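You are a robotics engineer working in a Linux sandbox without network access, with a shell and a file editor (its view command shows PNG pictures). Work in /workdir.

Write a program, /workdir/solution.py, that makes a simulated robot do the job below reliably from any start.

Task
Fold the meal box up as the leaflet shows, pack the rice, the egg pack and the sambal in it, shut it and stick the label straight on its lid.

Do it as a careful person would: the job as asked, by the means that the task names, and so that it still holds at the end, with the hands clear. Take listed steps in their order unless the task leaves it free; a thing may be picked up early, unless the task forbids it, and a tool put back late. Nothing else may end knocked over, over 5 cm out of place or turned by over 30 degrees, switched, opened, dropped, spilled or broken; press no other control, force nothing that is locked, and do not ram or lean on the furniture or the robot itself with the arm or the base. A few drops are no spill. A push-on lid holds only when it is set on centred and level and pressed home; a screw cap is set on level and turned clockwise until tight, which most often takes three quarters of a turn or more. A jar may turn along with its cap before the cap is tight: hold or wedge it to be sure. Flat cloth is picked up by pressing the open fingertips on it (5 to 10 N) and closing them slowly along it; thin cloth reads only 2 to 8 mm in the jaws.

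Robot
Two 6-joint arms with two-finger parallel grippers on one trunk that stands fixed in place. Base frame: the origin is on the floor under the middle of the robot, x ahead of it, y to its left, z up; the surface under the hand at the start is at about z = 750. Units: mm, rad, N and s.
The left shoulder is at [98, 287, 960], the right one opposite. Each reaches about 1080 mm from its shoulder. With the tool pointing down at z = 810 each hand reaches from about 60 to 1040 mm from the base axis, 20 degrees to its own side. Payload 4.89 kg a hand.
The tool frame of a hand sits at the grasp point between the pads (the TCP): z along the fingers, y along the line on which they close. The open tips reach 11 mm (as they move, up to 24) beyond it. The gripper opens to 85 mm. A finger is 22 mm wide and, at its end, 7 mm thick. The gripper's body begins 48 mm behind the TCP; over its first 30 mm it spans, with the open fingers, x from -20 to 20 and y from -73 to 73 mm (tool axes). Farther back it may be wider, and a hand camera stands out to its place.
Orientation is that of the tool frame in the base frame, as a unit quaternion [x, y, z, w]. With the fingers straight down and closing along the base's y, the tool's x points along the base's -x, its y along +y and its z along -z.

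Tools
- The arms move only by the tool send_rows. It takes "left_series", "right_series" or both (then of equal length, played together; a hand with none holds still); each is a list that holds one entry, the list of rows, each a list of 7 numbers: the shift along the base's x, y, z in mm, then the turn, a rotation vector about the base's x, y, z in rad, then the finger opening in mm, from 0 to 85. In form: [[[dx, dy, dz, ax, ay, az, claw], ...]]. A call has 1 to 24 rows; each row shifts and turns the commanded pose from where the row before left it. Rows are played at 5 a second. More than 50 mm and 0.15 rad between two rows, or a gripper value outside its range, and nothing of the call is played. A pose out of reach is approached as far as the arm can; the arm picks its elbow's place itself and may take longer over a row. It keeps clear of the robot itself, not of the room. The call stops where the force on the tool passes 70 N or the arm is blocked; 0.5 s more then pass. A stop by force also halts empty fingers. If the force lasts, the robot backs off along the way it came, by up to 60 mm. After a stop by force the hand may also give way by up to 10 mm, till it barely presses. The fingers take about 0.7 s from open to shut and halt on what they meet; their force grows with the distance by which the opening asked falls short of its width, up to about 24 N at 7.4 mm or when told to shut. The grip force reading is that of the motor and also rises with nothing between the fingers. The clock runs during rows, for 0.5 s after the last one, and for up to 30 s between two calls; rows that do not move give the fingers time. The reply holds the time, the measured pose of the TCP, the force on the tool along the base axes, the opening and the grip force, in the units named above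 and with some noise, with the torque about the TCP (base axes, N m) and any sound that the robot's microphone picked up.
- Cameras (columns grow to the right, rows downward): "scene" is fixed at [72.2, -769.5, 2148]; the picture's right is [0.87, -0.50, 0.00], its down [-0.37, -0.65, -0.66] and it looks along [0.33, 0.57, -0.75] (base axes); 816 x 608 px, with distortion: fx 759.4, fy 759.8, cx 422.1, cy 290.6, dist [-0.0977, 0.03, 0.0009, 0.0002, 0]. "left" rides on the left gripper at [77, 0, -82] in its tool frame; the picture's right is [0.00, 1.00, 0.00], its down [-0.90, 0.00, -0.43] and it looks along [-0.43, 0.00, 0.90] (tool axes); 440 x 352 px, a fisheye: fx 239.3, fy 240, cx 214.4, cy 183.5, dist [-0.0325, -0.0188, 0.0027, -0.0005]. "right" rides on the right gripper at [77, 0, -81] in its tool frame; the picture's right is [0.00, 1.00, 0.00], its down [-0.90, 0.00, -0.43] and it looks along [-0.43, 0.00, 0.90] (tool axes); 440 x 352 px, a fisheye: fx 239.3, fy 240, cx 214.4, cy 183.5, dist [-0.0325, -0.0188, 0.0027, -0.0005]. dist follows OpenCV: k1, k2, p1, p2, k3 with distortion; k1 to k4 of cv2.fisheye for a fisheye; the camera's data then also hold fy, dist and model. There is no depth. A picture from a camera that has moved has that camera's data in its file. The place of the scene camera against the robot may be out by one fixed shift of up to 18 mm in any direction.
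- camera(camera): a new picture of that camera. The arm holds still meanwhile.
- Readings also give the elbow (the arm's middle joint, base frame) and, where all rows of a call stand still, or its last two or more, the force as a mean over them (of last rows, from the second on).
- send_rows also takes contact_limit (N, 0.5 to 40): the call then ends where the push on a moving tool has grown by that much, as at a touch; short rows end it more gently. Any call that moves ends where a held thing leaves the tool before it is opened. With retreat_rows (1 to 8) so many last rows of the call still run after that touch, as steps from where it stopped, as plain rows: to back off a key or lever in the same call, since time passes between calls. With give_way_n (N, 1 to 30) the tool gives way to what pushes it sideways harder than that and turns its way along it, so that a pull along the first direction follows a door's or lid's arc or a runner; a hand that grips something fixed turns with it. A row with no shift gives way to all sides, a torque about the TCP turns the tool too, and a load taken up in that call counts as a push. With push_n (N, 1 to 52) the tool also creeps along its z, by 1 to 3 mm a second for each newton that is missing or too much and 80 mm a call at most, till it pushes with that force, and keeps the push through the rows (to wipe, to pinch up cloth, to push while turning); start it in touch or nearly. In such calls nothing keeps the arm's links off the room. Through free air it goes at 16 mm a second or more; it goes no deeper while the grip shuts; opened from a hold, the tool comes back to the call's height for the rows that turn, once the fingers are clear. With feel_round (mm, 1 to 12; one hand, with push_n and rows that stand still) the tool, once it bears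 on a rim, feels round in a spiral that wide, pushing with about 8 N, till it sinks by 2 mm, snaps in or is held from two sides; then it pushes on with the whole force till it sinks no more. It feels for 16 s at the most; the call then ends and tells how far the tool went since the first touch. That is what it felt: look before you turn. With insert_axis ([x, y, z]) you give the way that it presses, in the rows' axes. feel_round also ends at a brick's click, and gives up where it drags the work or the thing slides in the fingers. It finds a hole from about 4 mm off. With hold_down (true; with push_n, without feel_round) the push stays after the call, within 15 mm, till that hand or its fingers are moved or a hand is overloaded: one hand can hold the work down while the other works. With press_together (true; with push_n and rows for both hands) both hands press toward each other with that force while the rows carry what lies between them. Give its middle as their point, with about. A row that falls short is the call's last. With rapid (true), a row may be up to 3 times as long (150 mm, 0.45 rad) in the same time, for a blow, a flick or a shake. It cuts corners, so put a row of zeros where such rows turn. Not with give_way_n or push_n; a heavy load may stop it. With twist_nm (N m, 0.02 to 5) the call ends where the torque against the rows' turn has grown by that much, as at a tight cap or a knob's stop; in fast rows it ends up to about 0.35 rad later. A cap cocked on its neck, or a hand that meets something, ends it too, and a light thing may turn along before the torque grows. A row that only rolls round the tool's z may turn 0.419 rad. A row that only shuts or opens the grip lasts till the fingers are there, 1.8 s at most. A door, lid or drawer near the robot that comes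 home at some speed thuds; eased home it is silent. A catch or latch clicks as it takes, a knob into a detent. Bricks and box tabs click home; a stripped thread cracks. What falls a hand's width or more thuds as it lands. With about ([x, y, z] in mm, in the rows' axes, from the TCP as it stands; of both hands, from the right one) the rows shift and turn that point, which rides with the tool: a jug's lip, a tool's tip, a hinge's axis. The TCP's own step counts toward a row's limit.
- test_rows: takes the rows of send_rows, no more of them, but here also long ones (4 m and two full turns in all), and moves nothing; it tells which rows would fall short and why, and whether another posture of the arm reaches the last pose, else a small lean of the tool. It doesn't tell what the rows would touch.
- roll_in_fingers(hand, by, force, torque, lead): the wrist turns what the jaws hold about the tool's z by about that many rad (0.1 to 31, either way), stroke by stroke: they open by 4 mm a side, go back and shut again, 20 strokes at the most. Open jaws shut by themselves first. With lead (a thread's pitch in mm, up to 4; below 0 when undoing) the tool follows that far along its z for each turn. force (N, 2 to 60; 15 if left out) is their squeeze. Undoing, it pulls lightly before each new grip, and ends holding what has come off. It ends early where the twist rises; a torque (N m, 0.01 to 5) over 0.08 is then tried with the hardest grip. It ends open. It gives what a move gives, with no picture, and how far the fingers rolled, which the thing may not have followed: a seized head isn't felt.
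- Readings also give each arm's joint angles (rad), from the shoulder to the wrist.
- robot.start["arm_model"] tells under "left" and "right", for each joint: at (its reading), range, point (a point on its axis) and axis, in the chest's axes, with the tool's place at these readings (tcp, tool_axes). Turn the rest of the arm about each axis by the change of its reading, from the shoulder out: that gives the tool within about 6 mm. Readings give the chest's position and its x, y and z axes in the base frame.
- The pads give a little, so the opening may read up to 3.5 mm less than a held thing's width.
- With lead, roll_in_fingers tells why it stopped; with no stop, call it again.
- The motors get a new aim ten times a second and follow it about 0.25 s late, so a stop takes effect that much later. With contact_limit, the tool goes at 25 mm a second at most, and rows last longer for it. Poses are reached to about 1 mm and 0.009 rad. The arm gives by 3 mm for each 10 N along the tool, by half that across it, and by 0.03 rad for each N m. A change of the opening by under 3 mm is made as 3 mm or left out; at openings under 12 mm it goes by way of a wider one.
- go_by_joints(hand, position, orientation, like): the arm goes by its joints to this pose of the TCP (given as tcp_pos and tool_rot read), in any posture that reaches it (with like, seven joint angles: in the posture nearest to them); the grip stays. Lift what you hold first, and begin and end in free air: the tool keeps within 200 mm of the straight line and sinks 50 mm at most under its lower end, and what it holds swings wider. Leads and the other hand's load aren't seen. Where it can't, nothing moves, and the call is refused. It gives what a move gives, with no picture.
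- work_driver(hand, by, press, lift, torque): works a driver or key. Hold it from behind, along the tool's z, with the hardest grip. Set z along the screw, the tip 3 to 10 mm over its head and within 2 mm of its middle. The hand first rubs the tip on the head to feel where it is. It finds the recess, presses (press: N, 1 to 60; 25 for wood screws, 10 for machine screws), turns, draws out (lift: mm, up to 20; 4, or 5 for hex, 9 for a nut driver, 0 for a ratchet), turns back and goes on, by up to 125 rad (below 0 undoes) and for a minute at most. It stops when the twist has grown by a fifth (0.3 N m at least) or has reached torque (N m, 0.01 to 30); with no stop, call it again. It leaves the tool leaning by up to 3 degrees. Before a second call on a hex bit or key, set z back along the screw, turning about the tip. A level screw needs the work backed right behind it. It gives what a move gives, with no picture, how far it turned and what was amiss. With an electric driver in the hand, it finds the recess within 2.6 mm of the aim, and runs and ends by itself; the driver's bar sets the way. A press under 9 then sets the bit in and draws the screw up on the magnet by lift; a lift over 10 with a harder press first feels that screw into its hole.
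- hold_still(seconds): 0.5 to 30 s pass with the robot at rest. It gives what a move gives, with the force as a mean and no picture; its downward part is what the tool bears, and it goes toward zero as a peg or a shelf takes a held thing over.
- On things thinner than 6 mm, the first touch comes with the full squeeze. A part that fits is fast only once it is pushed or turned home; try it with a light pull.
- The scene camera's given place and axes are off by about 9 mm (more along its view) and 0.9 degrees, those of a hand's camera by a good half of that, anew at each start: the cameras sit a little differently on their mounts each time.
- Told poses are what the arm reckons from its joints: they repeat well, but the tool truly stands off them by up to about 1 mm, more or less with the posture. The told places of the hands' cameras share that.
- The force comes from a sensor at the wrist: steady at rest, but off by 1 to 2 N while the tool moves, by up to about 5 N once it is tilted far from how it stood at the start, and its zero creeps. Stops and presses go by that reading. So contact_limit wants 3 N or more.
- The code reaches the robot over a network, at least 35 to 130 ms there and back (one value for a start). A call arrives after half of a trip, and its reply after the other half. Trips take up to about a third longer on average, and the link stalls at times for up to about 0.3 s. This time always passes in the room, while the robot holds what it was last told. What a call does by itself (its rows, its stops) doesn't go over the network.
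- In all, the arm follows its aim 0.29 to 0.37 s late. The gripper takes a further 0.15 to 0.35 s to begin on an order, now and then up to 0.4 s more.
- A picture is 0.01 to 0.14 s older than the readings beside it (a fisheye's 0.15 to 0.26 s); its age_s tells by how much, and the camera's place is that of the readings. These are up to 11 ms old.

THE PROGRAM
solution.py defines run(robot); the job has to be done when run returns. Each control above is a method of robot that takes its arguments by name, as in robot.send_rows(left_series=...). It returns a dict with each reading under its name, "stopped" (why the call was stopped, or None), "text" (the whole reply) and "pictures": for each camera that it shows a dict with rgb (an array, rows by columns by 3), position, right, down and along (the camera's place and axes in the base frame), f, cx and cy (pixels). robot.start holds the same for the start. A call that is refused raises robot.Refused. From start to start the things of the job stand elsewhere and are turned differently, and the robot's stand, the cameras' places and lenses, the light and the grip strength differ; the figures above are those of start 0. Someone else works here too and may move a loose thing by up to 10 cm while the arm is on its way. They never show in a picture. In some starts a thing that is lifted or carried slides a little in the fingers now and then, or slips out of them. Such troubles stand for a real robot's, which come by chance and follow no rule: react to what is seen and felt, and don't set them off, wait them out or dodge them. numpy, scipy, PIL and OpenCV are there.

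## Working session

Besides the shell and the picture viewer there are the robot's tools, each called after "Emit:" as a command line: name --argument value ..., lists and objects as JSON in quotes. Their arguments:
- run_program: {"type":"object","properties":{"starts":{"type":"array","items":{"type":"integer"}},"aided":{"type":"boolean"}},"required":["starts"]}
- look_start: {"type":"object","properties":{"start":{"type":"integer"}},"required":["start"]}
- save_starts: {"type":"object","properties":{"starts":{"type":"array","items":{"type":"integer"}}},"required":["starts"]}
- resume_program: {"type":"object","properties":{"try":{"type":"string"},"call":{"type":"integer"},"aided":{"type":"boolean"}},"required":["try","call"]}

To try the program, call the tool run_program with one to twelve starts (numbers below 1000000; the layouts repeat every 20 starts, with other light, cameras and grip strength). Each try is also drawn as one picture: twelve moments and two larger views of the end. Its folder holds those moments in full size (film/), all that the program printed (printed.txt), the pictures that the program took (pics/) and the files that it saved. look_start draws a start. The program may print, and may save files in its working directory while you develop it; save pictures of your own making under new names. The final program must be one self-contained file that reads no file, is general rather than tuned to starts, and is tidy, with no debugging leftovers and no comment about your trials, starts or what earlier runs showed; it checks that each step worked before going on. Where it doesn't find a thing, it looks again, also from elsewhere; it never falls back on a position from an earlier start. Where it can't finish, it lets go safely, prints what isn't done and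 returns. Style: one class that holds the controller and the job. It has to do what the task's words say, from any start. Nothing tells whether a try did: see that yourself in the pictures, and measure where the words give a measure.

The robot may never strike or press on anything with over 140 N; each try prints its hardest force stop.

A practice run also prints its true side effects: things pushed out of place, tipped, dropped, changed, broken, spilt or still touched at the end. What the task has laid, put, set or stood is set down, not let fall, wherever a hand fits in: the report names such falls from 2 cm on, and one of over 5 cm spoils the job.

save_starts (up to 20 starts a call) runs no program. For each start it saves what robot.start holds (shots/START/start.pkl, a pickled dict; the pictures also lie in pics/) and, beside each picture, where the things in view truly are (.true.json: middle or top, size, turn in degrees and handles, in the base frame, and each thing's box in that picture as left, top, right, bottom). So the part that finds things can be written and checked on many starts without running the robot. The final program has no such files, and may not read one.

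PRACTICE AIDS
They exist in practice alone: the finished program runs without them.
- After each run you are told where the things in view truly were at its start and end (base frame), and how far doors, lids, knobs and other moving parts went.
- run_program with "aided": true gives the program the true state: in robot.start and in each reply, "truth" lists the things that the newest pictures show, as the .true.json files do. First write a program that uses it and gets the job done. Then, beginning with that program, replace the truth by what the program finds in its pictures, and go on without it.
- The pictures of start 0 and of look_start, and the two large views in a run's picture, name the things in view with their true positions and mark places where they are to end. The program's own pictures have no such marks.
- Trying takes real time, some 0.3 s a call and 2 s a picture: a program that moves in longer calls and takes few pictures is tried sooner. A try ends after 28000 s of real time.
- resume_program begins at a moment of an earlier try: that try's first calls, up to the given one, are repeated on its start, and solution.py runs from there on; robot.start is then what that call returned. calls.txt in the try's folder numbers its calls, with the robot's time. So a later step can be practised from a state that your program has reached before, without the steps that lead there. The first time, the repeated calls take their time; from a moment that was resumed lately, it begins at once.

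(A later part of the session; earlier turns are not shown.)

```bash
cd /workdir && cat see.py && cat dev.py
```

```text
import cv2
import numpy as np
from scipy.ndimage import map_coordinates
from scipy.spatial.transform import Rotation as Rot
from job import LEFT, RIGHT, HAND, CARD, HALF_U, HALF_V, rot, outline, tip_length


def both_sides(corners):
    return corners + [(u, -v) for u, v in corners[::-1]]


def both_ends(corners):
    return corners + [(-u, v) for u, v in corners[::-1]]


def blank():
    """The blank's panels: parent, foot of the crease and outline, as it lies flat (ahead, to the left)."""
    panels = {'base': (None, None, both_sides([(-HALF_U, HALF_V), (HALF_U, HALF_V)])),
              'front': ('base', (-HALF_U, 0), both_sides([(-122, 4), (-126, 10), (-133.2, 13), (-133.2, 95), (-HALF_U, 95)])),
              'back': ('base', (HALF_U, 0), both_sides([(HALF_U, 95), (133.5, 95)])),
              'lid': ('back', (133.5, 0), both_sides([(133.5, 87), (251, 87)])),
              'tuck': ('lid', (251, 0), both_sides([(251, 82), (299, 82), (311, 76.5), (317, 62)]))}
    ear = [(63, 95), (130.8, 95), (128.7, 127), (115.7, 150.4), (63, 150.4)]
    for side, hand in HAND.items():
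        for name, parent, crease, corners in (
                ('front ear', 'front', 95, [(-u, v) for u, v in ear]), ('back ear', 'back', 95, ear),
                ('wing', 'lid', 86.9, [(134.4, 87), (142.4, 110), (157.8, 129.4), (184, 148.6), (198, 150.4), (220, 150.4), (243.7, 87)]),
                ('outer', 'base', HALF_V, both_ends([(61.6, HALF_V), (61.6, 171.3)])),
                ('top', hand + ' outer', 171.3, both_ends([(57.7, 171.3), (57.7, 178.2)])),
                ('inner', hand + ' top', 178.2, both_ends([(57.4, 178.2), (54.4, 248.2), (45, 248.2), (42.5, 251), (20, 251), (17.5, 248.2)]))):
            panels[f'{hand} {name}'] = parent, (0, side * crease), [(u, side * v) for u, v in corners]
    return panels


PANELS = blank()
PADS = np.array([0, 30, 113])


def fold(shape, spacing):
    """Points along the rim of each panel, on both faces, in the box's frame."""
    frames, rims = {}, {}
    for name, (parent, crease, corners) in PANELS.items():
        r, t = frames.get(parent, (np.eye(3), np.array([0, 0, CARD / 2])))
        if parent:
            foot = np.array([*crease, 0.0])
            turn = Rot.from_rotvec(np.cross(np.sign(foot), [0, 0, shape.get(name, 0)]), degrees=True).as_matrix()
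            r, t = r @ turn, t + r @ (foot - turn @ foot)
        frames[name] = r, t
        rim = outline(corners, spacing) @ r[:, :2].T + t
        rims[name] = np.array([rim - CARD / 2 * r[:, 2], rim + CARD / 2 * r[:, 2]])
    return rims


def placed(points, pose):
    """Points of a thing's frame in the base frame; its pose is x, y, z, turn."""
    c, s = np.cos(np.radians(pose[3])), np.sin(np.radians(pose[3]))
    return points @ np.array([[c, s, 0], [-s, c, 0], [0, 0, 1]]) + pose[:3]


def in_camera(view, points, mount=None):
    mount = view['mount'] if mount is None else mount
    return ((points - view['position']) @ view['axes'] - PADS - mount[:3]) @ Rot.from_rotvec(mount[3:], degrees=True).as_matrix() + PADS


def project(view, points, mount=None):
    p = in_camera(view, points, mount)
    radius = np.hypot(p[..., :1], p[..., 1:2]) + 1e-9
    angle = np.arctan2(radius, p[..., 2:])
    bent = angle * (1 + np.polyval([*view['dist'][::-1], 0], np.minimum(angle, 1.2) ** 2))
    return p[..., :2] / radius * bent * [view['f'], view['fy']] + [view['cx'], view['cy']]


def sample(image, pixels):
    return map_coordinates(image, [pixels[..., 1], pixels[..., 0]], order=1, output=float)


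def paint(view, polygons, scale=1):
    mask = np.zeros(np.array(view['free'].shape) // scale, np.uint8)
    for pixels in polygons:
        cv2.fillPoly(mask, [np.int32(((pixels + 0.5) / scale - 0.5) * 16)], 1, shift=4)
    return mask


def hand_balls(opening):
    """Balls (x, y, z, radius) in the tool frame that cover a hand's fingers, and its body."""
    half = opening / 2
    knots = np.array([(half + 5, 8, 13), (half + 7, 40, 15), (half + 17, 55, 20), (np.interp(opening, [0, 85], [38, 52]), 88, 27)])
    finger = np.vstack([np.linspace(a, b, 6) for a, b in zip(knots, knots[1:])])
    fingers = [(0, side * y, tip_length(opening) - up, radius) for side in HAND for y, up, radius in finger]
    body = [(0, 0, -z, 48) for z in range(95, 300, 30)] + [(80, 0, -100, 34)]
    return np.array(fingers + [(0, y, -72, 24) for y in (-20, 0, 20)]), np.array(body)


def table_tint(rgb):
    """The picture's colour of the grey table, which is the least yellow of its large areas."""
    pixels = cv2.blur(rgb.astype(np.float32), (5, 5)).reshape(-1, 3)
    pixels = pixels[(pixels.min(1) > 70) & (pixels.max(1) < 230)]
    warmth = np.log(pixels[:, 0] / pixels[:, 2])
    counts, bins = np.histogram(warmth, np.arange(-0.4, 0.6, 0.02))
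    first = np.argmax(counts > 0.25 * counts.max())
    grey = pixels[abs(warmth - bins[first + np.argmax(counts[first:first + 3])] - 0.01) < 0.03].mean(0)
    return grey / grey.mean()


def make_view(picture, side, hands, tint, mount):
    view = dict(picture, side=side, hand=hands[side][:2], mount=mount, axes=np.array([picture[k] for k in ('right', 'down', 'along')]).T)
    raw = cv2.GaussianBlur(picture['rgb'].astype(np.float32), (0, 0), 0.7)
    view['colour'] = colour = (raw / tint + 3).astype(np.float32)
    red, green, blue = np.log(colour).transpose(2, 0, 1)
    limit = np.interp(raw[..., :2].mean(2), [40, 140, 210, 235, 255], [0.15, 0.09, 0.075, 0.045, -0.04])
    view['table'] = np.clip(0.5 + (limit - red + blue) / 0.09, 0, 1)
    view['not green'] = np.clip(0.5 + (0.15 - green + red) / 0.24, 0, 1)
    view['not red'] = np.clip(0.5 + (0.25 - red + 2 * green - blue) / 0.4, 0, 1)
    view['not wood'] = np.clip(0.5 + (0.55 - red + blue) / 0.2, 0, 1)
    view['dim'] = -2 * blue
    free = np.zeros(red.shape, np.uint8)
    cv2.circle(free, (int(view['cx']), int(view['cy'])), int(0.95 * view['f']), 1, -1)
    for hand, (position, axes, opening) in hands.items():
        fingers, body = hand_balls(opening)
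        balls = fingers if hand == side else np.vstack([fingers, body])
        middles = position + balls[:, :3] @ axes.T
        radii = view['f'] * np.arcsin(np.minimum(balls[:, 3] / np.linalg.norm(middles - view['position'], axis=1), 1))
        for pixel, radius in zip(project(view, middles), radii):
            cv2.circle(free, tuple(map(int, pixel)), int(radius), 0, -1)
    view['free'] = free
    view['coarse'] = {k: cv2.resize(view['table'] * free, None, fx=1 / k, fy=1 / k, interpolation=cv2.INTER_AREA) for k in (2, 4)}
    return view


def silhouette(rims, firm, view, pose):
    """Points of the firm parts on a thing's outline in a picture, and the outward steps there (a pixel or a millimetre)."""
    pixels = {name: project(view, placed(rim, pose)) for name, rim in rims.items()}
    cover = paint(view, [face for name in firm for face in pixels[name]])
    cover |= cv2.dilate(paint(view, [face for name in rims if name not in firm for face in pixels[name]]), np.ones((9, 9)))
    clear = view['free'] * (1 - cover)
    found = []
    for name in firm:
        points, ahead = (rims[name] + np.roll(rims[name], -1, 1)) / 2, np.roll(pixels[name], -1, 1)
        along, faces = (ahead - pixels[name]).mean(0), (ahead + pixels[name]) / 2
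        length = np.linalg.norm(along, axis=1, keepdims=True) + 1e-9
        stretch = np.maximum(view['f'] / np.linalg.norm(placed(points[0], pose) - view['position'], axis=1, keepdims=True), 1)
        for way in (1, -1):
            step = way * along[:, ::-1] * [1, -1] / length * stretch
            outer = np.argmax((faces * step).sum(2), 0), np.arange(len(step))
            keep = np.min([sample(image, faces[outer] + k * step) for image, k in ((clear, 2.5), (clear, 5), (view['free'], -4))], 0) > 0.7
            found.append(np.hstack([points[outer], step])[keep & (length[:, 0] > 1.5)])
    found = np.vstack(found)
    return found[:, :3], found[:, 3:]


PAD = [[(-10.8, 42.5, -12), (-10.8, 42.5, 5)], [(-6, 42.5, 11.4), (6, 42.5, 11.4)], [(9.5, 44, 10.1), (9.5, 48, 10.1)]]
def pad_edges(view, pose):
    """Points on the outline of the open pads in their own camera, and the outward steps there."""
    lines = np.array([np.linspace(a, b, 10) * [1, side, 1] for side in HAND for a, b in PAD])
    along = np.gradient(project(view, lines), axis=1)
    steps = along[..., ::-1] * [1, -1] / np.linalg.norm(along, axis=2, keepdims=True) * np.sign(lines[..., 1:2])
    return lines.reshape(-1, 3), steps.reshape(-1, 2)


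def pad_view(view):
    position, axes = view['hand']
    return dict(view, position=(view['position'] - position) @ axes, axes=axes.T @ view['axes'],
                free=np.ones_like(view['free']), light=np.log(view['colour'].sum(2)) / 0.8)


def find_edges(view, outside, pixels, steps, reach):
    """Where the image 'outside' rises from 0 to 1 along each outward step, and whether it does."""
    offsets = np.arange(-reach - 4, reach + 4.1, 0.5)
    line = pixels[:, None] + offsets[:, None] * steps[:, None]
    kernel = np.array([[-1] * 6 + [-0.6, -0.3, 0, 0.3, 0.6] + [1] * 6]) / 6.9
    rise = cv2.filter2D(sample(outside, line), -1, kernel)[:, 8:-8]
    best = np.arange(len(pixels)), np.argmax(rise * (1 - 0.3 * (offsets[8:-8] / reach) ** 2), 1)
    edges = line[:, 8:-8][best]
    seen = (rise[best] > 0.45) & (sample(view['free'], edges + 3 * steps) * sample(view['free'], edges - 3 * steps) > 0.9)
    offsets = np.arange(-2.5, 2.6, 0.25)
    line = edges[:, None] + offsets[:, None] * steps[:, None]
    slope = sum(np.gradient(sample(view['colour'][..., k], line), axis=1) ** 2 for k in range(3)) * np.hanning(len(offsets)) + 1e-12
    return edges + steps * (slope @ offsets / slope.sum(1))[:, None], seen


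def track(views, outside, edge_points, pose, spread, reaches):
    """Fits a pose to the edges in the pictures, and, if spread has twelve more entries, also how the cameras sit on the hands.

    Returns the pose, the share of the outline that was found, and how far the pose may be off (mm).
    """
    mounts = {view['side']: view['mount'] for view in views}
    x = np.concatenate([pose] + [mounts.get(side, np.zeros(6)) for side in HAND])
    basis = np.eye(16)[np.flatnonzero(spread)] * np.pad(spread, (0, 16 - len(spread)))
    change = np.zeros(len(basis))
    for reach in reaches:
        slopes, misses, seen = [], [], []
        for view in views:
            points, steps = edge_points(view, x[:4])
            if len(points) == 0:
                continue
            mount = slice(4, 10) if view['side'] == LEFT else slice(10, 16)
            pixels = [project(view, placed(points, y[:4]), y[mount]) for y in (x, *(x + basis / 100))]
            edges, found = find_edges(view, view[outside], pixels[0], steps, reach)
            across = steps / (steps ** 2).sum(1, keepdims=True)
            slopes.append(100 * ((pixels[1:] - pixels[0]) * across).sum(2).T)
            misses.append(((edges - pixels[0]) * across).sum(1))
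            seen.append(found)
        if not seen:
            return pose, 0.0, np.inf
        slopes, misses, seen = np.vstack(slopes), np.concatenate(misses), np.concatenate(seen)
        step = np.zeros(len(basis))
        for width in (reach, reach / 2, reach / 3, reach / 4, reach / 4):
            weights = seen / (1 + ((misses - slopes @ step) / width) ** 2) ** 2 / 4
            step = np.linalg.solve(slopes.T * weights @ slopes + np.eye(len(basis)), slopes.T * weights @ misses - change)
        change, x = change + step, x + step @ basis
        for side, mount in mounts.items():
            mount[:] = x[4:10] if side == LEFT else x[10:]
    fits = seen & (abs(misses - slopes @ step) < 1.6)
    found, whole = (slopes.T * k @ slopes / 4 + np.eye(len(basis)) for k in (fits, 1))
    doubt = np.sqrt(np.diag(basis.T @ np.linalg.inv(found) @ basis))
    return x[:4], np.linalg.eigvals(np.linalg.solve(whole, found)).real.min(), np.max(doubt[:4] * [1, 1, 0, 2])


def contrast(views, rims, pose, scale):
    """How much table shows just outside the box's outline, less what shows inside it."""
    points, ends = placed(np.vstack([rim.mean(0) for rim in rims.values()]), pose), np.cumsum([rim.shape[1] for rim in rims.values()])
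    total = 0.0
    for view in views:
        mask = paint(view, np.split(project(view, points), ends[:-1]), scale)
        total += (view['coarse'][scale] * (cv2.dilate(mask, np.ones((5, 5))) - 2.0 * mask)).sum()
    return total


def search(views, rims, pose, ranges):
    """The likeliest poses of the box within the given ranges of x, y and turn."""
    steps = np.array([24.0, 24.0, 9.0])

    def best(middle, ranges, steps, count):
        grid = np.meshgrid(*(np.arange(-(r // s), r // s + 1) * s for r, s in zip(ranges, steps)))
        poses = middle + np.insert(np.stack(grid, -1).reshape(-1, 3), 2, 0, axis=1)
        return poses[np.argsort([-contrast(views, rims, p, 4) for p in poses])[:count]]

    poses = best(pose, ranges, steps, 5)
    for k in (2, 3, 5):
        poses = [best(p, steps / k, steps / k, 1)[0] for p in poses]
    return sorted(poses, key=lambda p: -contrast(views, rims, p, 4))


def prism(length, width, low, high, corner):
    """Rims of a block with rounded corners."""
    angles = np.radians(np.add.outer([0, 90, 180, 270], np.linspace(1, 89, 6)).ravel())
    ring = np.stack([np.cos(angles), np.sin(angles)], 1)
    rim = outline(corner * ring + np.sign(ring) * [length / 2 - corner, width / 2 - corner], 4)
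    return {'block': np.array([np.insert(rim, 2, z, axis=1) for z in (low, high)])}


def patches(views, outside, middle, reach, size):
    """Poses of the patches of one colour and about this length and width on a level plane, the likeliest first."""
    steps = np.arange(-reach, reach, 1.5)
    grid = middle + np.stack(np.meshgrid(steps, steps, 0), -1)[:, :, 0]
    inside, weight = 0, 1e-9
    for view in views:
        pixels = project(view, grid)
        sharp = sample(view['free'], pixels) * (view['position'][2] / np.linalg.norm(grid - view['position'], axis=2)) ** 4
        inside, weight = inside + sharp * (1 - sample(view[outside], pixels)), weight + sharp
    mask = cv2.morphologyEx(np.uint8(inside / weight > 0.45), cv2.MORPH_CLOSE, np.ones((5, 5)))
    found = []
    for contour in cv2.findContours(mask, cv2.RETR_EXTERNAL, cv2.CHAIN_APPROX_SIMPLE)[0]:
        centre, sides, turn = cv2.minAreaRect(contour)
        misfit = np.max(abs(1.5 * np.sort(sides)[::-1] + 1 - size) / (6 + 0.25 * np.array(size)))
        if misfit < 1:
            found.append((misfit, *(middle[:2] + 1.5 * np.array(centre) - reach), middle[2], turn + 90 * (sides[0] < sides[1])))
    return [np.array(pose[1:]) for pose in sorted(found)]
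import numpy as np, time
from job import *
from lib import SH
np.set_printoptions(precision=1,suppress=True,linewidth=200)
import pickle
class Tape:
    """records calls; on a resume, serves the first n calls from an earlier try's tape"""
    def __init__(s,robot,tr=None,n=0):
        s.r=robot; s.Refused=robot.Refused; s.n=n; s._n=0
        s.tape=pickle.load(open(f'/workdir/runs/{tr}/tape.pkl','rb'))[:n+1] if tr else [('start',{},robot.start)]
        s.start=s.tape[0][2]
    @property
    def live(s): return s._n>=s.n
    def __getattr__(s,name):
        def call(**kw):
            s._n+=1
            if s._n<=s.n:
                nm,k,r=s.tape[s._n]
                if nm!=name: raise RuntimeError(f'tape mismatch at {s._n}: {nm} vs {name}')
                return r
            r=getattr(s.r,name)(**kw); s.tape.append((name,kw,r)); return r
        return call
    def save(s): pickle.dump(s.tape,open('tape.pkl','wb'))
class Dev(Job):
    def __init__(s,robot):
        super().__init__(robot); s.t0=time.time(); s.truth={}; s.last={}; s.tag='start'; s.shots=[]; s.eat(s.state); s.known=dict(s.truth); s.true_box(); s.first_x=s.origin[0]; s.things()
    def log(s,t):
        with open('log.txt','a') as f: f.write(t+'\n')
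    def eat(s,r):
        s.truth={t['name']:t for t in r.get('truth',[])}
    def true_box(s):
        b=s.truth.get('meal box')
        if not b: return None
        old=s.origin; s.origin=np.array([b['centre'][0],b['centre'][1],750.]); s.axes=rot('z',b['yaw']+90)
        return np.linalg.norm(s.origin-old)
    def look(s):
        shot=dict(tag=s.tag,n=s.robot._n,shape=dict(s.shape),origin=s.origin,axes=s.axes,state={k:v for k,v in s.state.items() if k not in('pictures','truth','arm_model')},pics={})
        T={}
        for c in ('left','right'):
            shot['pics'][c]=s.pic(c); T.update(s.truth)
        s.truth=T; shot['truth']=T; s.known.update(T); s.shots.append(shot)
    def locate(s):
        s.look()
        if 'meal box' not in s.truth: T=s.truth; s.pic(); s.truth={**T,**s.truth}
        return s.true_box() or 0
    def things(s):
        T=s.truth; L=T['label']; s.feeder=(np.array(L['centre'])+rot('z',L['yaw'])@[0,25,0],L['yaw'],(60,71)); s.feeder_foot=(np.array(L['centre'])+rot('z',L['yaw'])@[0,41,0],L['yaw'],(60,55))
        s.board=(sum(np.array(T[k]['centre']) for k in('rice','egg pack','sambal'))/3,T['rice']['yaw'],(62,138))
    def find_food(s,n):
        t=s.known[n]; return np.array([*t['centre'][:2],t['foot_top_z'][0]]),t['yaw']
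    def find_label(s):
        t=s.known['label']; return np.array(t['centre']),t['yaw']+90
    def pic(s,c='scene'):
        r=s.robot.camera(camera=c); s.eat(r); return r['pictures'][c]
    def send(s,rows,**o):
        st=super().send(rows,**o); s.eat(s.state)
        x=[l for l in s.state['text'].split('\n') if not l.startswith(('left','right','chest','clock','stopped: None','stops so')) and l.strip()]
        if x and getattr(s.robot,'live',1): s.log('     >> '+str(x))
        return st
    def wait(s,t): super().wait(t); s.eat(s.state)
    def note(s,tag):
        s.tag=tag; o=f'{tag} #{s.robot._n} t={s.state["clock"]}'
        for h in HAND:
            cur=np.r_[s.tip(h),s.read(h,'force')]
            if np.abs(cur-s.last.get(h,cur+9)).max()<1.5: continue
            s.last[h]=cur; o+=f' |{HAND[h][0]} {s.tip(h)} F{s.axes.T@s.read(h,"force")} w{s.read(h,"gripper_width"):.0f}'
        now={SH[n]:t['now'] for n,t in s.truth.items() if n in SH}
        a=' '.join(f'{k}={v:.0f}' for k,v in now.items() if abs(v-s.last.get(k,0))>0.9)
        s.last.update({k:v for k,v in now.items() if abs(v-s.last.get(k,0))>0.9})
        b=s.truth.get('meal box')
        if b:
            d=s.axes.T@(np.array(b['centre'])-s.origin-[0,0,1]); y=b['yaw']+90-np.degrees(np.arctan2(s.axes[1,0],s.axes[0,0]))
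            if np.abs(d).max()>1.1 or abs(y)>0.5 or b['tilt']: a+=f" box{d} yaw{y:.0f} tilt{b['tilt']}"
        for n in ('rice','egg pack','sambal','label'):
            t=s.truth.get(n)
            if t:
                cur=np.r_[t['centre'],t['yaw'],t['tilt']]
                if np.abs(cur-s.last.setdefault(n,cur)).max()>0.9: s.last[n]=cur; a+=f" {n[:4]}{s.axes.T@(np.array(t['centre'])-s.origin)} y{t['yaw']-np.degrees(np.arctan2(s.axes[1,0],s.axes[0,0])):.0f} t{t['tilt']}"
        import re
        if getattr(s.robot,'live',1): s.log(re.sub(r' +',' ',o+' | '+a).replace('[ ','['))

def drive(robot,body,cls=None,tr=None,n=0):
    import traceback
    t=Tape(robot,tr,n); d=(cls or Dev)(t)
    try: body(d)
    except Exception: d.log(traceback.format_exc()); print('EXC at',d.tag,traceback.format_exc()[-200:])
    finally:
        t.save(); pickle.dump(d.shots,open('shots.pkl','wb')); print('last:',d.tag,'real',round(time.time()-d.t0))
```

```bash
cd /workdir && sed -n 228,430p job.py
```

```text
        self.locate()

    def behind_lid(self, side, angle, radius=176, s=120, lead=0.0):
        lean = np.interp(angle, [30, 70], [10, 0])
        x, z = beside(angle, radius, radius * sin(angle) - np.interp(angle, [30, 90], [28, 22]) * (sin(angle) if angle > 90 else 1), lean)
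        return self.at([HALF_U + x - lead, s * side, z], tool(-90 * side, left=side * np.interp(s, [114, 120], [0, 12]), near=-lean))

    def before_front(self, side, angle, lead=0.0):
        lean = np.interp(angle, [50, 120], [22, 5])
        x, z = beside(angle, WALL, WALL * sin(angle) - 16 * (sin(angle) if angle > 90 else 1), lean)
        return self.at([-HALF_U - x + lead, -50 * side, z], tool(-90 * side, near=lean))

    def shifted(self, pose, shift):
        return (pose[0] + self.axes @ np.array(shift, float), *pose[1:])

    def fold_back(self, side):
        normal = np.array([0.944, 0.33 * side, 0])
        edge = np.array([231.5, 120 * side, 0])
        r = tool(-70.7 * side)

        def arc(first, angles):
            x0, z0 = chain([WALL, 98], [first, 0])
            points = [chain([WALL, 98], [a, min(0.7 * (a - first), 13)]) for a in angles]
            return [self.by(side, [x - x0, 0, z - z0]) for x, z in points]

        start = edge + 13 * normal
        self.hold_base(-side, start, r)
        self.move({side: [self.at(start + [0, 0, 3], r)]}, rest=1)
        self.catch_edge(side, -normal, 9)
        way = arc(0, (1, 2.5, 5, 8, 12, 16, 20, 25, 30, 35, 40, 44))
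        self.move({side: way}, step=15, rest=5)
        self.note('back lift')
        start = edge + 17 * normal + [0, 0, 3]
        r = tool(-70.7 * side, near=-10)
        self.move({side: way[::-1][1:5] + [self.at(start + [8, 0, 60], r), self.at(start, r)]}, step=25)
        self.note('back lifted')
        self.push(side, -normal, 5, rows=9)
        self.note('edge again')
        way = arc(7, (9, 12, 16, 21, 27, 34, 42, 50, 58, 66, 74, 80))
        self.move({side: way}, step=20)
        self.note('back lift 2')
        self.move({side: way[::-1][1:9]}, step=30)
        self.shape['back'] = 22
        self.note('back lifted 2')

        back = partial(self.behind_lid, side)
        self.let_go(-side)
        self.hold_flat_side(-side, [back(22, 176, 114, -6)])
        path = [(a, 176, 114, 3) for a in (28, 36, 45, 55, 65, 75, 85, 95, 105, 115)]
        path += [(122, 160, 80), (128, 125, 30), (134, 103, -15), (143, 103, -15), (151, 103, -15), (157, 103, -15)]
        self.move({side: [back(*p) for p in path]}, step=25)
        self.wait(4)
        self.note('back held')
        self.move({side: [back(*p) for p in path[::-1][3:11]]}, step=35)
        self.withdraw(side, [15, 70 * side, 0])
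        self.let_go(-side)
        self.move({s: [self.by(s, [0, 0, 110]), self.overlook(s)] for s in HAND})
        self.shape['back'] = 86
        self.note('back done')
        self.locate()

    def best_place(self, stage):
        """The way to a place for the box where the given stage, and if possible the later ones, can be done."""
        here = self.place()
        grid = np.stack(np.meshgrid(self.first_x + np.arange(-25, 146, 10), np.arange(-160, 221, 10), np.arange(-30, 31, 5)), -1)
        poses = np.vstack([here, grid.reshape(-1, 3)])
        x, y, turn = poses.T
        cost = (np.maximum(520 - x, 0) / 15) ** 2 + (np.maximum(x - 620, 0) / 30) ** 2 + (np.maximum(abs(y) - 50, 0) / 40) ** 2 + (turn / 7) ** 2
        cost += np.abs(poses - here) @ [0.005, 0.005, 0.02] + 7 * (np.arange(len(poses)) > 0)
        blocks = {LEFT: self.board, RIGHT: self.feeder}

        def crowding(points, block):
            return (np.maximum(24 - gap(points, poses, block), 0) / 3) ** 2

        for name in list(STAGES)[list(STAGES).index(stage):]:
            side, hand, holder, tight = STAGES[name]
            cramp = (np.maximum(195 - np.min([arm_span(side, *pose, poses) for pose in tight], 0), 0) / 5) ** 2
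            cost += (1 if name == stage else 0.03) * (cramp + crowding(mirrored(hand, side), blocks[side]) + crowding(mirrored(holder, -side), blocks[-side]))
        flat = {'right side': (RIGHT,), 'packing': ()}.get(stage, (LEFT, RIGHT))
        lying = np.vstack([outline(BODY)] + [mirrored(FLAT_SIDE, s) for s in flat])
        cost += crowding(lying, self.board) + crowding(lying, self.feeder_foot)
        for i in np.argsort(cost):
            if i == 0:
                return []
            for detour in (0, 30, 60, 90):
                half = (here + poses[i]) / 2
                half[0] = max(half[0] - detour, self.first_x - 25)
                way = np.vstack([np.linspace(here, half, 7), np.linspace(half, poses[i], 7)])
                gaps = [gap(lying, way, block) for block in (self.board, self.feeder_foot)]
                if all(g.min() >= min(g[0], 15) - 2 for g in gaps):
                    return [half, poses[i]]

    def slide_box(self, places):
        """Slides the box over the table by its upright tuck flap."""
        if not places:
            return
        side = RIGHT
        r = tool(-90 * side, near=-4)
        self.move({side: [self.at([70, 190 * side, 290], r, 85)], -side: [self.overlook(-side)]})
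        self.approach(lambda: {side: [self.at([84, 0, 290], r, 85)]})
        self.move({side: [self.at([79, 0, 228], r, 85)]})
        self.move({side: [self.by(side, [0, 0, 0], 0)]}, rest=1)
        self.note('tuck held')
        way = []
        for x, y, turn in places:
            self.origin, self.axes = np.array([x, y, self.origin[2]]), rot('z', turn)
            way.append(self.at([79, 0, 228], r, 85)[:2] + (0,))
        self.move({side: way, -side: [self.overlook(-side)]}, step=15, turn=0.06, rest=1)
        self.move({side: [self.by(side, [0, 0, 0], 60)]}, rest=1)
        self.move({side: [self.by(side, [4, 0, 65]), self.by(side, [-10, 190 * side, 65]), self.overlook(side)]})
        self.note('slid')
        self.locate()

    def make_room(self, stage):
        self.slide_box(self.best_place(stage))

    def fold_front(self, side):
        r = tool(-90 * side)
        self.hold_base(-side, np.array([-147, 120 * side, 0]), r)
        self.move({side: [self.at([-147, 22 * side, 40], r), self.at([-147, 22 * side, 3], r)]}, rest=1)
        self.catch_edge(side, [1, 0, 0], 12)
        way = [self.by(side, [75 * (1 - cos(a)), 0, WALL * sin(a)]) for a in range(3, 49, 3)]
        self.move({side: way})
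        self.note('front lift')
        self.withdraw(side, [-34, 0, -12])
        self.shape['front'] = 19
        self.note('front lifted')

        front = partial(self.before_front, side)
        self.let_go(-side)
        self.hold_flat_side(-side, [front(19, -10)])
        angles = [(19, 3), (26, 3), (33, 3), (41, 2), (50, 1), (60,), (70,), (80,), (90,), (100,), (110,), (120,), (131,), (141,), (150,), (158,)]
        self.move({side: [front(*a) for a in angles]}, step=15)
        self.wait(4)
        self.note('front held')
        self.move({side: [front(a) for a in (130, 115, 100, 85, 72)]}, step=20)
        self.move({side: [self.at([-120, 0, 110], r)]})
        self.shape['front'] = 86
        self.let_go(-side)
        self.move({side: [self.at([-100, 200 * side, 130], r), self.overlook(side)], -side: [self.by(-side, [0, 0, 110]), self.overlook(-side)]})
        self.note('front done')
        self.locate()

    def fold_ears(self, side):
        def ear(end, angle, gap=0.0):
            if end > 0:
                r = rot('z', 4 * side) @ tool(0, left=side * np.interp(angle, [0, 110], [47, 55]))
            else:
                r = tool(0, left=side * np.interp(angle, [0, 70], [28, 34]), near=np.interp(angle, [0, 90, 150], [19, 8, -6]))
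            along = np.array([-end * sin(angle), side * cos(angle), 0])
            out = np.array([end * cos(angle), side * sin(angle), 0])
            finger = max(-out @ r @ [x, y, -4] + 4 * np.hypot(*(out @ r)[::2]) for x in (-7, 7) for y in (-7, 7))
            finger = max(finger, *(-out @ r @ [x, y, -7] for x in (-11, 11) for y in (-13, 13)))
            radius, height = np.interp(angle, [0, 90], [44, 37]), np.interp(angle, [60, 130], [14, 19])
            on_wall = np.array([0, side * 95, height]) + radius * along + (CARD / 2 + finger + gap) * out
            return self.at([end * HALF_U, 0, 0] + rot('y', 4 * end) @ on_wall, r)

        def clear(point, left, near=0.0):
            return self.at(np.multiply(point, [1, side, 1]), tool(0, left=left * side, near=near))

        self.hold_flat_side(-side, [self.overlook(side)])
        for end, hover, low in ((1, ([108, 185, 110], 25), ([106, 172, 32], 36)), (-1, ([-112, 142, 90], 26, 16), ([-106, 140, 45], 28, 19))):
            self.move({side: [clear(*hover)]})
            self.locate()
            self.move({side: [clear(*low), ear(end, 0, 27 + 5 * end)]})
            self.note('at ear')
            self.move({side: [ear(end, a) for a in (0, 15, 30, 45, 60, 75, 90, 105, 120, 134, 146, 154)]}, step=14)
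            self.wait(3)
            self.note('ear held')
            last = ear(end, 70)
            self.move({side: [ear(end, a) for a in (130, 110, 90)] + [last, self.shifted(last, [-5 * end, 18 * side, 25]), clear([-25, 150, 100], 26, 5)]}, step=30)
            self.shape[HAND[side] + (' back ear' if end > 0 else ' front ear')] = 86
            self.note('ear done')
        self.clear_off(-side)

    def clear_off(self, holder):
        self.let_go(holder)
        self.move({s: [self.by(s, [0, 20 * s, 80]), self.overlook(s)] for s in HAND})
        self.locate()

    def stand_walls(self, side):
        """Pushes the front and back walls upright, so that the ears lie low enough for a side wall to roll over them."""
        self.hold_flat_side(-side, [self.overlook(side)])
        first = self.before_front(side, 70, -8)
        self.move({side: [self.shifted(first, [-15, 170 * side, 70]), self.shifted(first, [-5, 0, 50]), first]})
        self.move({side: [self.before_front(side, a) for a in (78, 85, 91)]}, rest=4)
        self.note('front stood')
        last, first = self.before_front(side, 72), self.behind_lid(side, 70, lead=-10)
        self.move({side: [self.before_front(side, 82), last, self.shifted(last, [0, 0, 50]), self.shifted(last, [0, 250 * side, 90]),
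                          self.shifted(first, [0, 90 * side, 10]), first]})
        self.move({side: [self.behind_lid(side, a) for a in (76, 82, 87, 92)]}, rest=4)
        self.note('back stood')
        last = self.behind_lid(side, 74)
        self.move({side: [self.behind_lid(side, a) for a in (87, 81)] + [last, self.shifted(last, [0, 90 * side, 0])]})
        self.note('stood')
        self.clear_off(-side)

    def roll_side(self, side):
        start = np.array([0, side * (247.5 + 14), 0])
        r = tool(45 * side, left=-8 * side, near=5)
        self.approach(lambda: {-side: [self.at([-25, -150 * side, 150], r), self.at([-15, -40 * side, 120], r)], side: [self.at(start + [0, 0, 130], tool())]})
        self.move({-side: [self.at([-3, -28 * side, 6], r)]})
        self.hold(-side, 28)
```

```bash
cd /workdir && cat ds.py c1.py c2.py c5.py c6.py; cat lib.py | head -30; cat t2.py fake.py
```

```text
import pickle,numpy as np,cv2,glob
from tools import grid
np.set_printoptions(precision=1,suppress=True,linewidth=200)
def shots(r): return pickle.load(open(f'/workdir/runs/{r}/shots.pkl','rb'))
def show(ims,n=4,k=1.0,out='v/a.png'):
    o=[]
    for t,a in ims:
        a=cv2.resize(np.ascontiguousarray(a[::-1,::-1,::-1]),None,fx=k,fy=k,interpolation=cv2.INTER_AREA if k<1 else cv2.INTER_CUBIC)
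        cv2.putText(a,t,(4,14),0,0.45,(0,255,255),1); o.append(a)
    cv2.imwrite(out,grid(o,n))
from ds import *
import see
from see import *
from functools import partial
import glob,os,sys,time
from lib import SH
from t2 import NM
def hands(st): return {s:(np.array(st[HAND[s]+'_tcp_pos']),Rot.from_quat(st[HAND[s]+'_tool_rot']).as_matrix(),min(st[HAND[s]+'_gripper_width'],85)) for s in HAND}
def tpose(s):
    b=s['truth'].get('meal box'); 
    return np.array([*b['centre'][:2],750,b['yaw']+90]) if b else np.array([*s['origin'],np.degrees(np.arctan2(s['axes'][1,0],s['axes'][0,0]))])
def calib(S,sz=1.0,pads=float(os.environ.get('PADS',0.4))):
    idx={LEFT:range(4),RIGHT:range(4,8)}
    tint={s:np.median([table_tint(S[i]['pics'][HAND[s]]['rgb']) for i in idx[s][:3]],0) for s in HAND}
    mount={s:np.zeros(6) for s in HAND}
    V=[make_view(S[i]['pics'][HAND[s]],s,hands(S[i]['state']),tint[s],mount[s]) for s in HAND for i in idx[s]]
    rims=fold({},6)
    if pads:
        track([pad_view(v) for v in V],'light',pad_edges,np.zeros(4),[0]*4+[5,5,8,0,0,0]*2,(24,12,6,3,3))
    pose,sup,dbt=track(V,'table',partial(silhouette,rims,list(rims)),tpose(S[0])+[3,-3,0,1],[30,30,sz,10]+([pads,pads,2*pads,.5,.5,.5] if pads else [3,3,7,.4,.4,.4])*2,(16,10,5,3,3))
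    return pose,sup,tint,mount,V
def views(s,tint,mount):
    V=[make_view(s['pics'][HAND[k]],k,hands(s['state']),tint[k],mount[k]) for k in HAND]
    for v in V: v['position']=v['position']+[0,0,0.09*max(s['state'][HAND[v['side']]+'_force'][2]-3,0)]
    return V
def firm(shape):
    locked=[h for h in HAND.values() if shape.get(h+' top',0)>80]
    def flat(n): return n is None or (not shape.get(n,0) and flat(PANELS[n][0]))
    return [n for n in PANELS if flat(n)]+[f'{h} {p}' for h in locked for p in('outer','top','inner','front ear','back ear')]+['front','back']*(len(locked)==2)+(['lid','tuck','left wing','right wing'] if shape.get('lid',0)>85 else [])
RUNS=[os.path.basename(r) for r in sorted(glob.glob('runs/054_*'))]
if __name__=='__main__':
    np.set_printoptions(precision=1); allr=[]
    for r in RUNS:
        S=shots(r); x,sup,tint,mount,V=calib(S); rims=fold({},6)
        print(r[9:],x-tpose(S[0]),mount[1],mount[-1],'%.2f'%sup,np.array([100*track([v],'table',partial(silhouette,rims,list(rims)),x,[8,8,0,3],(3,))[1] for v in V]).astype(int))
        allr.append((x,tint,mount))
    pickle.dump(allr,open('/tmp/cal.pkl','wb'))
def overlay(v,rims,fm,pose,key='table',k=2,reach=4,img=None):
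    a=v['rgb'] if img is None else np.repeat(((v[img]*200+55)*(0.5+0.5*v['free'])).astype(np.uint8)[...,None],3,2)
    a=cv2.resize(a,None,fx=k,fy=k,interpolation=cv2.INTER_CUBIC); T=lambda p:tuple(np.int32(((p+0.5)*k-0.5)*16))
    P,N=silhouette(rims,fm,v,pose)
    if len(P):
        px=project(v,placed(P,pose)); E,ok=find_edges(v,v[key],px,N,reach)
        for p,e,o in zip(px,E,ok):
            cv2.circle(a,T(p),20,(0,255,0) if o else (255,0,0),-1,cv2.LINE_AA,4)
            if o: cv2.line(a,T(p),T(p+5*(e-p)),(0,0,255),1,cv2.LINE_AA,4)
    return a
from c1 import *
from multiprocessing import Pool
def good(S):
    "shots up to where belief and truth part"
    now={}
    for i,s in enumerate(S):
        now.update({SH[n]:t['now'] for n,t in s['truth'].items() if n in SH})
        sh=dict(s['shape'])
        if s['tag']=='side lifted': sh[('right' if 'left top' in sh else 'left')+' inner']=20
        if sh.get('back',0)>60: [sh.setdefault(h+' back ear',-20) for h in HAND.values()]
        if sh.get('front',0)>60: [sh.setdefault(h+' front ear',-11) for h in HAND.values()]
        if 'right top' in sh: sh['front']=float(os.environ.get('FR',88.5)); sh['back']=90
        bad=[k for k in NM if NM[k] in {SH[n] for n in s['truth'] if n in SH} and abs(now[NM[k]]-sh.get(k,0))>25]
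        yield i,s,sh,bad
def one(r):
    rng=np.random.default_rng(0); S=shots(r); x0,sup,tint,mount,V=calib(S); out=[]
    for i,s,sh,bad in good(S):
        if i<8: continue
        if bad: break
        t=tpose(s); t[2]=x0[2]; V=views(s,tint,mount)
        p,sup,d=track(V,'table',partial(silhouette,fold(sh,6),firm(sh)),t+rng.normal(size=4)*[3,3,0,1],[15,15,0,5],(12,6,3,3))
        e=p-t; e[:3]=s['axes'].T@e[:3]; out.append((r[9:],i,s['tag'],e[[0,1,3]],sup,d))
    return x0,tint,mount,out
if __name__=='__main__':
    with Pool(2) as p: R=p.map(one,RUNS)
    pickle.dump([r[:3] for r in R],open('/tmp/cal.pkl','wb'))
    O=sum([r[3] for r in R],[]); E=np.array([o[3] for o in O if o[5]<2.5 and o[4]>.4]); np.set_printoptions(precision=2)
    print('z',np.array([r[0][2]-750 for r in R])); print(len(O),len(E),'mean',E.mean(0),'rms',np.sqrt((E**2).mean(0)),'max',np.abs(E).max(0))
    if len(sys.argv)>1:
        for o in O:
            if np.abs(o[3]*[1,1,2.5]).max()>2.3 or o[4]<0.5 or o[5]>2.5: print(o[0],o[1],o[2],o[3],'s%.2f d%.1f'%o[4:])
from c2 import *
def one(r):
    S=shots(r); x0,sup,tint,mount,V=calib(S); out=[]
    for i,s,sh,bad in good(S):
        if bad: break
        t=tpose(s); t[2]=x0[2]
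        for v in views(s,tint,mount):
            c=v['side']
            if i<8 and (i<4)!=(c>0): continue
            F=np.array(s['state'][HAND[c]+'_force']); pass
            p,sup,d=track([v],'table',partial(silhouette,fold(sh,6),firm(sh)),t,[15,15,0,5],(8,4,3))
            if sup<0.4 or d>4: continue
            e=p-t; e[:3]=s['axes'].T@e[:3]; q=s['axes'].T@(v['hand'][0]-t[:3]); a=s['axes'].T@v['hand'][1][:,0]
            st='box' if sum(sh.get(h+' top',0)>80 for h in HAND.values())==2 else 'half' if 'left top' in sh else 'flat'
            out.append(((st,int(round(q[0]/50)*50),int(round(q[1]*c/50)*50),int(round(q[2]/50)*50),int(round(np.degrees(np.arctan2(a[1]*c,-a[0]))/45)*45)),e[[0,1,3]]*[1,c,c]))
    return out
if __name__=='__main__':
    with Pool(2) as p: O=sum(p.map(one,RUNS),[])
    D={}
    for k,e in O: D.setdefault(k,[]).append(e)
    for k in sorted(D):
        if len(D[k])>5: print(k,len(D[k]),np.mean(D[k],0),np.std(D[k],0))
    print(np.sqrt(np.mean([e**2 for k,e in O],0)).round(2).tolist())
from c2 import *
allr=dict(zip(RUNS,pickle.load(open('/tmp/cal.pkl','rb'))))
LOOK={'rice':('not green',(80,50),'not green',prism(79,49,6,15,10)),'egg pack':('not red',(70,48),'not red',prism(70,48,1,20,3)),'sambal':('not red',(35,10),'dim',prism(47,47,19,19,23.5))}
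def err(p,t,m=180):
    d=rot('z',t['yaw']).T@(p[:3]-np.array(t['centre'])); return np.array([d[0],d[1],(p[3]-t['yaw']+m/2)%m-m/2])
def one(r):
    x0,tint,mount=allr[r]; S=shots(r); out=[]
    V=[views(S[i],tint,mount)[0] for i in range(4)]; T=S[0]['truth']
    b=patches(V[:2],'not wood',np.array([600,400,760.]),380,(275,122)); bt=dict(centre=sum(np.array(T[k]['centre']) for k in LOOK)/3,yaw=T['rice']['yaw']+90)
    out.append(('board',r[9:],len(b),err(b[0],bt) if b else None,1))
    G=[i for i,s in enumerate(S) if s['tag']=='gripped']
    for g,n in zip(G,LOOK):
        k,size,k2,rims=LOOK[n]
        for j,i in enumerate((g-2,g-1,g+1)):
            s=S[i]; t=s['truth'].get(n)
            if not t or (j==2 and (t['tilt']>5 or abs(t['foot_top_z'][0]-753)>1.5)): continue
            z=758 if j<2 else 752.6; V=views(s,tint,mount)[:1]; c=np.array([*t['centre'][:2],z+(19 if n=='sambal' else 13)])+[20,-30,0]
            P=patches(V,k,c,200,size)
            if not P: out.append((n+str(j),r[9:],0,None,0)); continue
            p=P[0].copy(); p[2]=z
            p,sup,d=track(V,k2,partial(silhouette,rims,['block']),p,[10,10,0,0 if n=='sambal' else 8],(8,4,3))
            out.append((n+str(j),r[9:],len(P),err(p,t)*[1,1,n!='sambal'],sup))
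    V=[views(S[i],tint,mount)[1] for i in (4,5)]; t=T['label']; L=[i for i,s in enumerate(S) if s['tag']=='lid shut'][1:3]
    for j,V in enumerate((V,[views(S[L[0]],tint,mount)[1]],[views(S[i],tint,mount)[1] for i in L])):
        P=patches(V,'not red',np.array([600,-330,825.]),300,(100,17))
        if not P: out.append(('label%d'%j,r[9:],0,None,0)); continue
        p,sup,d=track(V,'not red',partial(silhouette,prism(100,17,0,0,0.1),['block']),P[0],[10,10,2*(j==2),8],(6,3,3)); e=err(p,t)
        out.append(('label%d'%j,r[9:],len(P),np.r_[e,p[2]-825],sup))
    return out
if __name__=='__main__':
    with Pool(2) as p: O=sum(p.map(one,RUNS),[])
    for k in sorted({o[0] for o in O}):
        Q=[o for o in O if o[0]==k]; E=np.array([o[3] for o in Q if o[3] is not None])
        print(k,len(Q),'missed',[o[1] for o in Q if o[3] is None],'multi',[o[1] for o in Q if o[2]>1],E.mean(0),E.std(0),np.abs(E-E.mean(0)).max(0),'sup',np.sort([o[4] for o in Q])[:3].round(2).tolist())
import numpy as np, time, cv2
from scipy.spatial.transform import Rotation as Rot, Slerp
np.set_printoptions(precision=1,suppress=True,linewidth=200)
DOWN=Rot.from_quat([0,1,0,0]).as_matrix()
def Rz(a): return Rot.from_euler('z',a,degrees=True).as_matrix()
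def Ry(a): return Rot.from_euler('y',a,degrees=True).as_matrix()
def Rx(a): return Rot.from_euler('x',a,degrees=True).as_matrix()
def unit(v): v=np.array(v,float); return v/np.linalg.norm(v)
SH={'meal box front wall':'F','meal box back wall':'B','meal box lid':'lid','meal box tuck flap':'tuck'}
for s in ('left','right'):
    for k,n in (('front ear','fe'),('back ear','be'),('outer wall','out'),('wall top','top'),('inner wall','in'),('lid wing','wing')):
        SH[f'meal box {s} {k}']=s[0].upper()+n
class Dev:
    def __init__(s,r):
        s.r=r; s.st=r.start; s.cmd={}; s.g={}; s.t0=time.time()
        for h in ('left','right'):
            s.sync(h); s.g[h]=float(np.clip(s.st[h+'_gripper_width'],0,85))
        s.box()
    def sync(s,h): s.cmd[h]=s.pose(h)
    def pose(s,h): return np.array(s.st[h+'_tcp_pos'],float),Rot.from_quat(s.st[h+'_tool_rot']).as_matrix()
    def thing(s,n):
        for t in s.st.get('truth',[]):
            if t['name']==n: return t
    def box(s):
        b=s.thing('meal box')
        if b: s.o=np.array([b['centre'][0],b['centre'][1],750.]); s.B=Rz(b['yaw']+90)
    def P(s,u,v=None,z=None): return s.o+s.B@np.array(u if v is None else [u,v,z],float)
    def tip(s,h,L=24):
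        p,R=s.pose(h); return s.B.T@(p+R[:,2]*L-s.o)
    def T(s,p,R,g=None,at=(0,0,24)):
from fake import *
from dev import *
import sys,os
from scipy.spatial import cKDTree
from multiprocessing import Pool
NM={'back':'B','front':'F','lid':'lid','tuck':'tuck'}
for s_,k in(('left','L'),('right','R')):
    for a,b in(('front ear','fe'),('back ear','be'),('outer','out'),('top','top'),('inner','in'),('wing','wing')): NM[f'{s_} {a}']=k+b
class D(Dev):
    def note(s,t): s.tag=t
    def look(s): pass
    def locate(s):
        if not s.origin[0]: s.true_box()
        return 0
    def slide_box(s,p):
        if p: s.slides=getattr(s,'slides',[])+[p[1].astype(int).tolist()]
        super().slide_box(p)
    def fold_back(s,side): s.bh=(side,[round(s.wing_trouble(x)) for x in (1,-1)],getattr(s,'turns',0)); super().fold_back(side)
    def turn_blank(s):
        super().turn_blank(); s.turns=getattr(s,'turns',0)+1
        c=s.origin+s.axes@[70,0,0]; c=c+s.axes@[-19,0,0]; s.axes=s.axes@rot('z',11); s.origin=c-s.axes@[70,0,0]
def boxd(P,c,yaw,half):
    q=np.abs((P-c)@rot('z',yaw))-half
    return (np.linalg.norm(np.maximum(q,0),axis=1)+np.minimum(q.max(1),0)).min()
def links(a,q):
    p,R,A,P=a.fk(q); W=p-242*R[:,2]; E2=P[2]+A[2]*((P[1]-P[2])@A[2])
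    segs=[('fore',P[2],P[3],48),('w1',P[3],P[4],44),('w2',P[4]+(P[4]-W)*0.0,W,44),('elb',P[2],E2,62),('upper',P[1],E2,58)]
    return [(n,np.linspace(x,y,int(np.linalg.norm(y-x)/20)+2),r) for n,x,y,r in segs]
def one(n):
    f=Fake(n); d=D(f); f.job=d; d.work(); T=f.T; seen={}
    L=T['label']; fe=(np.array(L['centre'])+rot('z',L['yaw'])@[0,41,-38],L['yaw'],np.array([60,55,37]))
    bo=(np.array([*d.board[0][:2],765]),d.board[1],np.array([60,138,15]))
    cur={}; prev=None
    for i,L in enumerate(f.log):
        h=L['h']; a=f.arm[h]; m=np.minimum(L['q']-a.rng[:,0],a.rng[:,1]-L['q']); out=[]
        if L['e']>1.5 or L['er']>1: out.append(('reach',-round(L['e'])))
        if m.min()<0.15: out.append((f'limit{m.argmin()}',round(m.min(),2)))
        if L['q'][2]>2.67: out.append(('elbow',-round(L['q'][2],2)))
        if L['sv']<0.1: out.append(('sing',round(L['sv'],2)))
        C=np.vstack([c[::3] for k,c in model.cloud(round(L['g']),6.0).items()])@L['R'].T+L['p']; K=links(a,L['q'])
        if L['tag'] not in('at rice','at egg pack','at sambal','gripped','placed','packed','rolled'):
            v=boxd(C,*bo)
            if v<8: out.append(('board',round(v)))
        v=boxd(C,*fe)
        if v<8 and L['tag'] not in('scooped','pinched','turned','peel','lid shut'): out.append(('feeder',round(v)))
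        for nm,Q,r in K:
            z=Q[:,2].min()-750
            if z<95: out.append((nm+'_z',round(z)))
            v=boxd(Q,*fe)-r
            if v<15: out.append((nm+'_feeder',round(v)))
        cur[h]=(C,K)
        if len(cur)==2 and (i+1==len(f.log) or f.log[i+1]['h']==h or h=='right'):
            A=[np.vstack([cur[x][0][::2]]+[k[1] for k in cur[x][1]]) for x in cur]; Rr=[np.concatenate([0*cur[x][0][::2,0]]+[0*k[1][:,0]+k[2] for k in cur[x][1]]) for x in cur]
            from scipy.spatial.distance import cdist
            v=(cdist(A[0],A[1])-Rr[0][:,None]-Rr[1][None]).min()
            if v<4: out.append(('arms',round(v)))
        if os.environ.get('GEO'):
            p=L['B'].T@(L['p']-L['o']); R=L['B'].T@L['R']; pan=model.panels(**{NM[k]:v for k,v in L['shape'].items()})
            for dd,part,pn in model.clear(p,R,L['g'],pan,3):
                if part[:3] not in('pad','bac'): out.append((part+'/'+pn,dd))
            for nm,Q,r in K:
                for pn,(Rk,t,poly) in pan.items():
                    v=model.pdist((Q-L['o'])@L['B'],Rk,t,poly).min()-r
                    if v<10: out.append((nm+'/'+pn,round(v)))
        for k,v in out:
            key=f"{L['tag']}>{h[0]}:{k}"; seen[key]=min(float(v),seen.get(key,1e9))
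    return f"{n} t={round(f.clock)} calls={f._n} back={d.bh} {getattr(d,'slides',None)}\n    "+'; '.join(f'{k} {v:g}' for k,v in seen.items())
if __name__=='__main__':
    with Pool(2) as p:
        for r in p.imap(one,[int(a) for a in sys.argv[1:]] or range(20)): print(r,flush=True)
"""Kinematic stand-in for the robot: checks reach, joint limits and clearances offline."""
import numpy as np
from scipy.spatial.transform import Rotation as Rot
import tools, model
class Fake:
    class Refused(Exception): pass
    def __init__(s,n,check=True):
        s.start=tools.start(n); s.T=tools.truth(n); s.start['truth']=list(s.T.values()); s._n=0; s.clock=0; s.job=None; s.log=[]; s.check=check
        s.arm={h:model.Arm(s.start['arm_model'][h]) for h in('left','right')}
        s.cmd={h:[np.array(s.start[h+'_tcp_pos'],float),Rot.from_quat(s.start[h+'_tool_rot']).as_matrix(),85] for h in s.arm}
    def reply(s):
        r=dict(s.start); s._n+=1; r['clock']=round(s.clock,1); r['text']=''; r['stopped']=None
        for h,(p,R,g) in s.cmd.items():
            r[h+'_tcp_pos']=p.copy(); r[h+'_tool_rot']=Rot.from_matrix(R).as_quat(); r[h+'_gripper_width']=g
        return r
    def send_rows(s,left_series=None,right_series=None,push_n=None,insert_axis=None,**o):
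        S={h:x[0] for h,x in(('left',left_series),('right',right_series)) if x}
        N=len(list(S.values())[0]); assert N<=24
        for i in range(N):
            for h,rows in S.items():
                r=np.array(rows[i]); c=s.cmd[h]; k=3 if o.get('rapid') else 1
                assert np.linalg.norm(r[:3])<=50*k and np.linalg.norm(r[3:6])<=0.15*k,r
                c[0]=c[0]+r[:3]; c[1]=Rot.from_rotvec(r[3:6]).as_matrix()@c[1]; c[2]=r[6]
                if push_n and insert_axis and i==0: c[0]=c[0]+np.array(insert_axis)*(3.2 if insert_axis[2] else 6.8)
                a=s.arm[h]; q,e,er,sv=a.ik(c[0],c[1]); dq=np.abs(q-a.q).max(); a.q=q
                s.log.append(dict(n=s._n+1,h=h,p=c[0],R=c[1],g=c[2],q=q,e=e,er=er,sv=sv,dq=dq,shape=dict(s.job.shape),o=s.job.origin,B=s.job.axes,tag=getattr(s.job,'tag','')))
        s.clock+=0.2*N+0.65
        return s.reply()
    def hold_still(s,seconds): s.clock+=seconds+0.15; return s.reply()
    def camera(s,camera): s._n+=1; return dict(pictures={camera:None},truth=s.start['truth'])
def report(f,geo=True,lim=6):
    seen={}
    for L in f.log:
        a=f.arm[L['h']]; m=np.minimum(L['q']-a.rng[:,0],a.rng[:,1]-L['q']); out=[]
        if L['e']>1.5 or L['er']>1: out.append(('reach',-round(L['e'])))
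        if m.min()<0.1: out.append((f'limit{m.argmin()}',round(m.min(),2)))
        if L['sv']<0.12: out.append(('sing',round(L['sv'],2)))
        if geo:
            p=L['B'].T@(L['p']-L['o']); R=L['B'].T@L['R']
            for d,part,pan in model.clear(p,R,L['g'],model.panels(**L['shape']),lim):
                if part[:3] not in('pad','bac'): out.append((part+'/'+pan,d))
        for k,v in out:
            key=(L['n'],L['tag'],L['h'][0],k); seen[key]=min(v,seen.get(key,1e9))
    return seen
```

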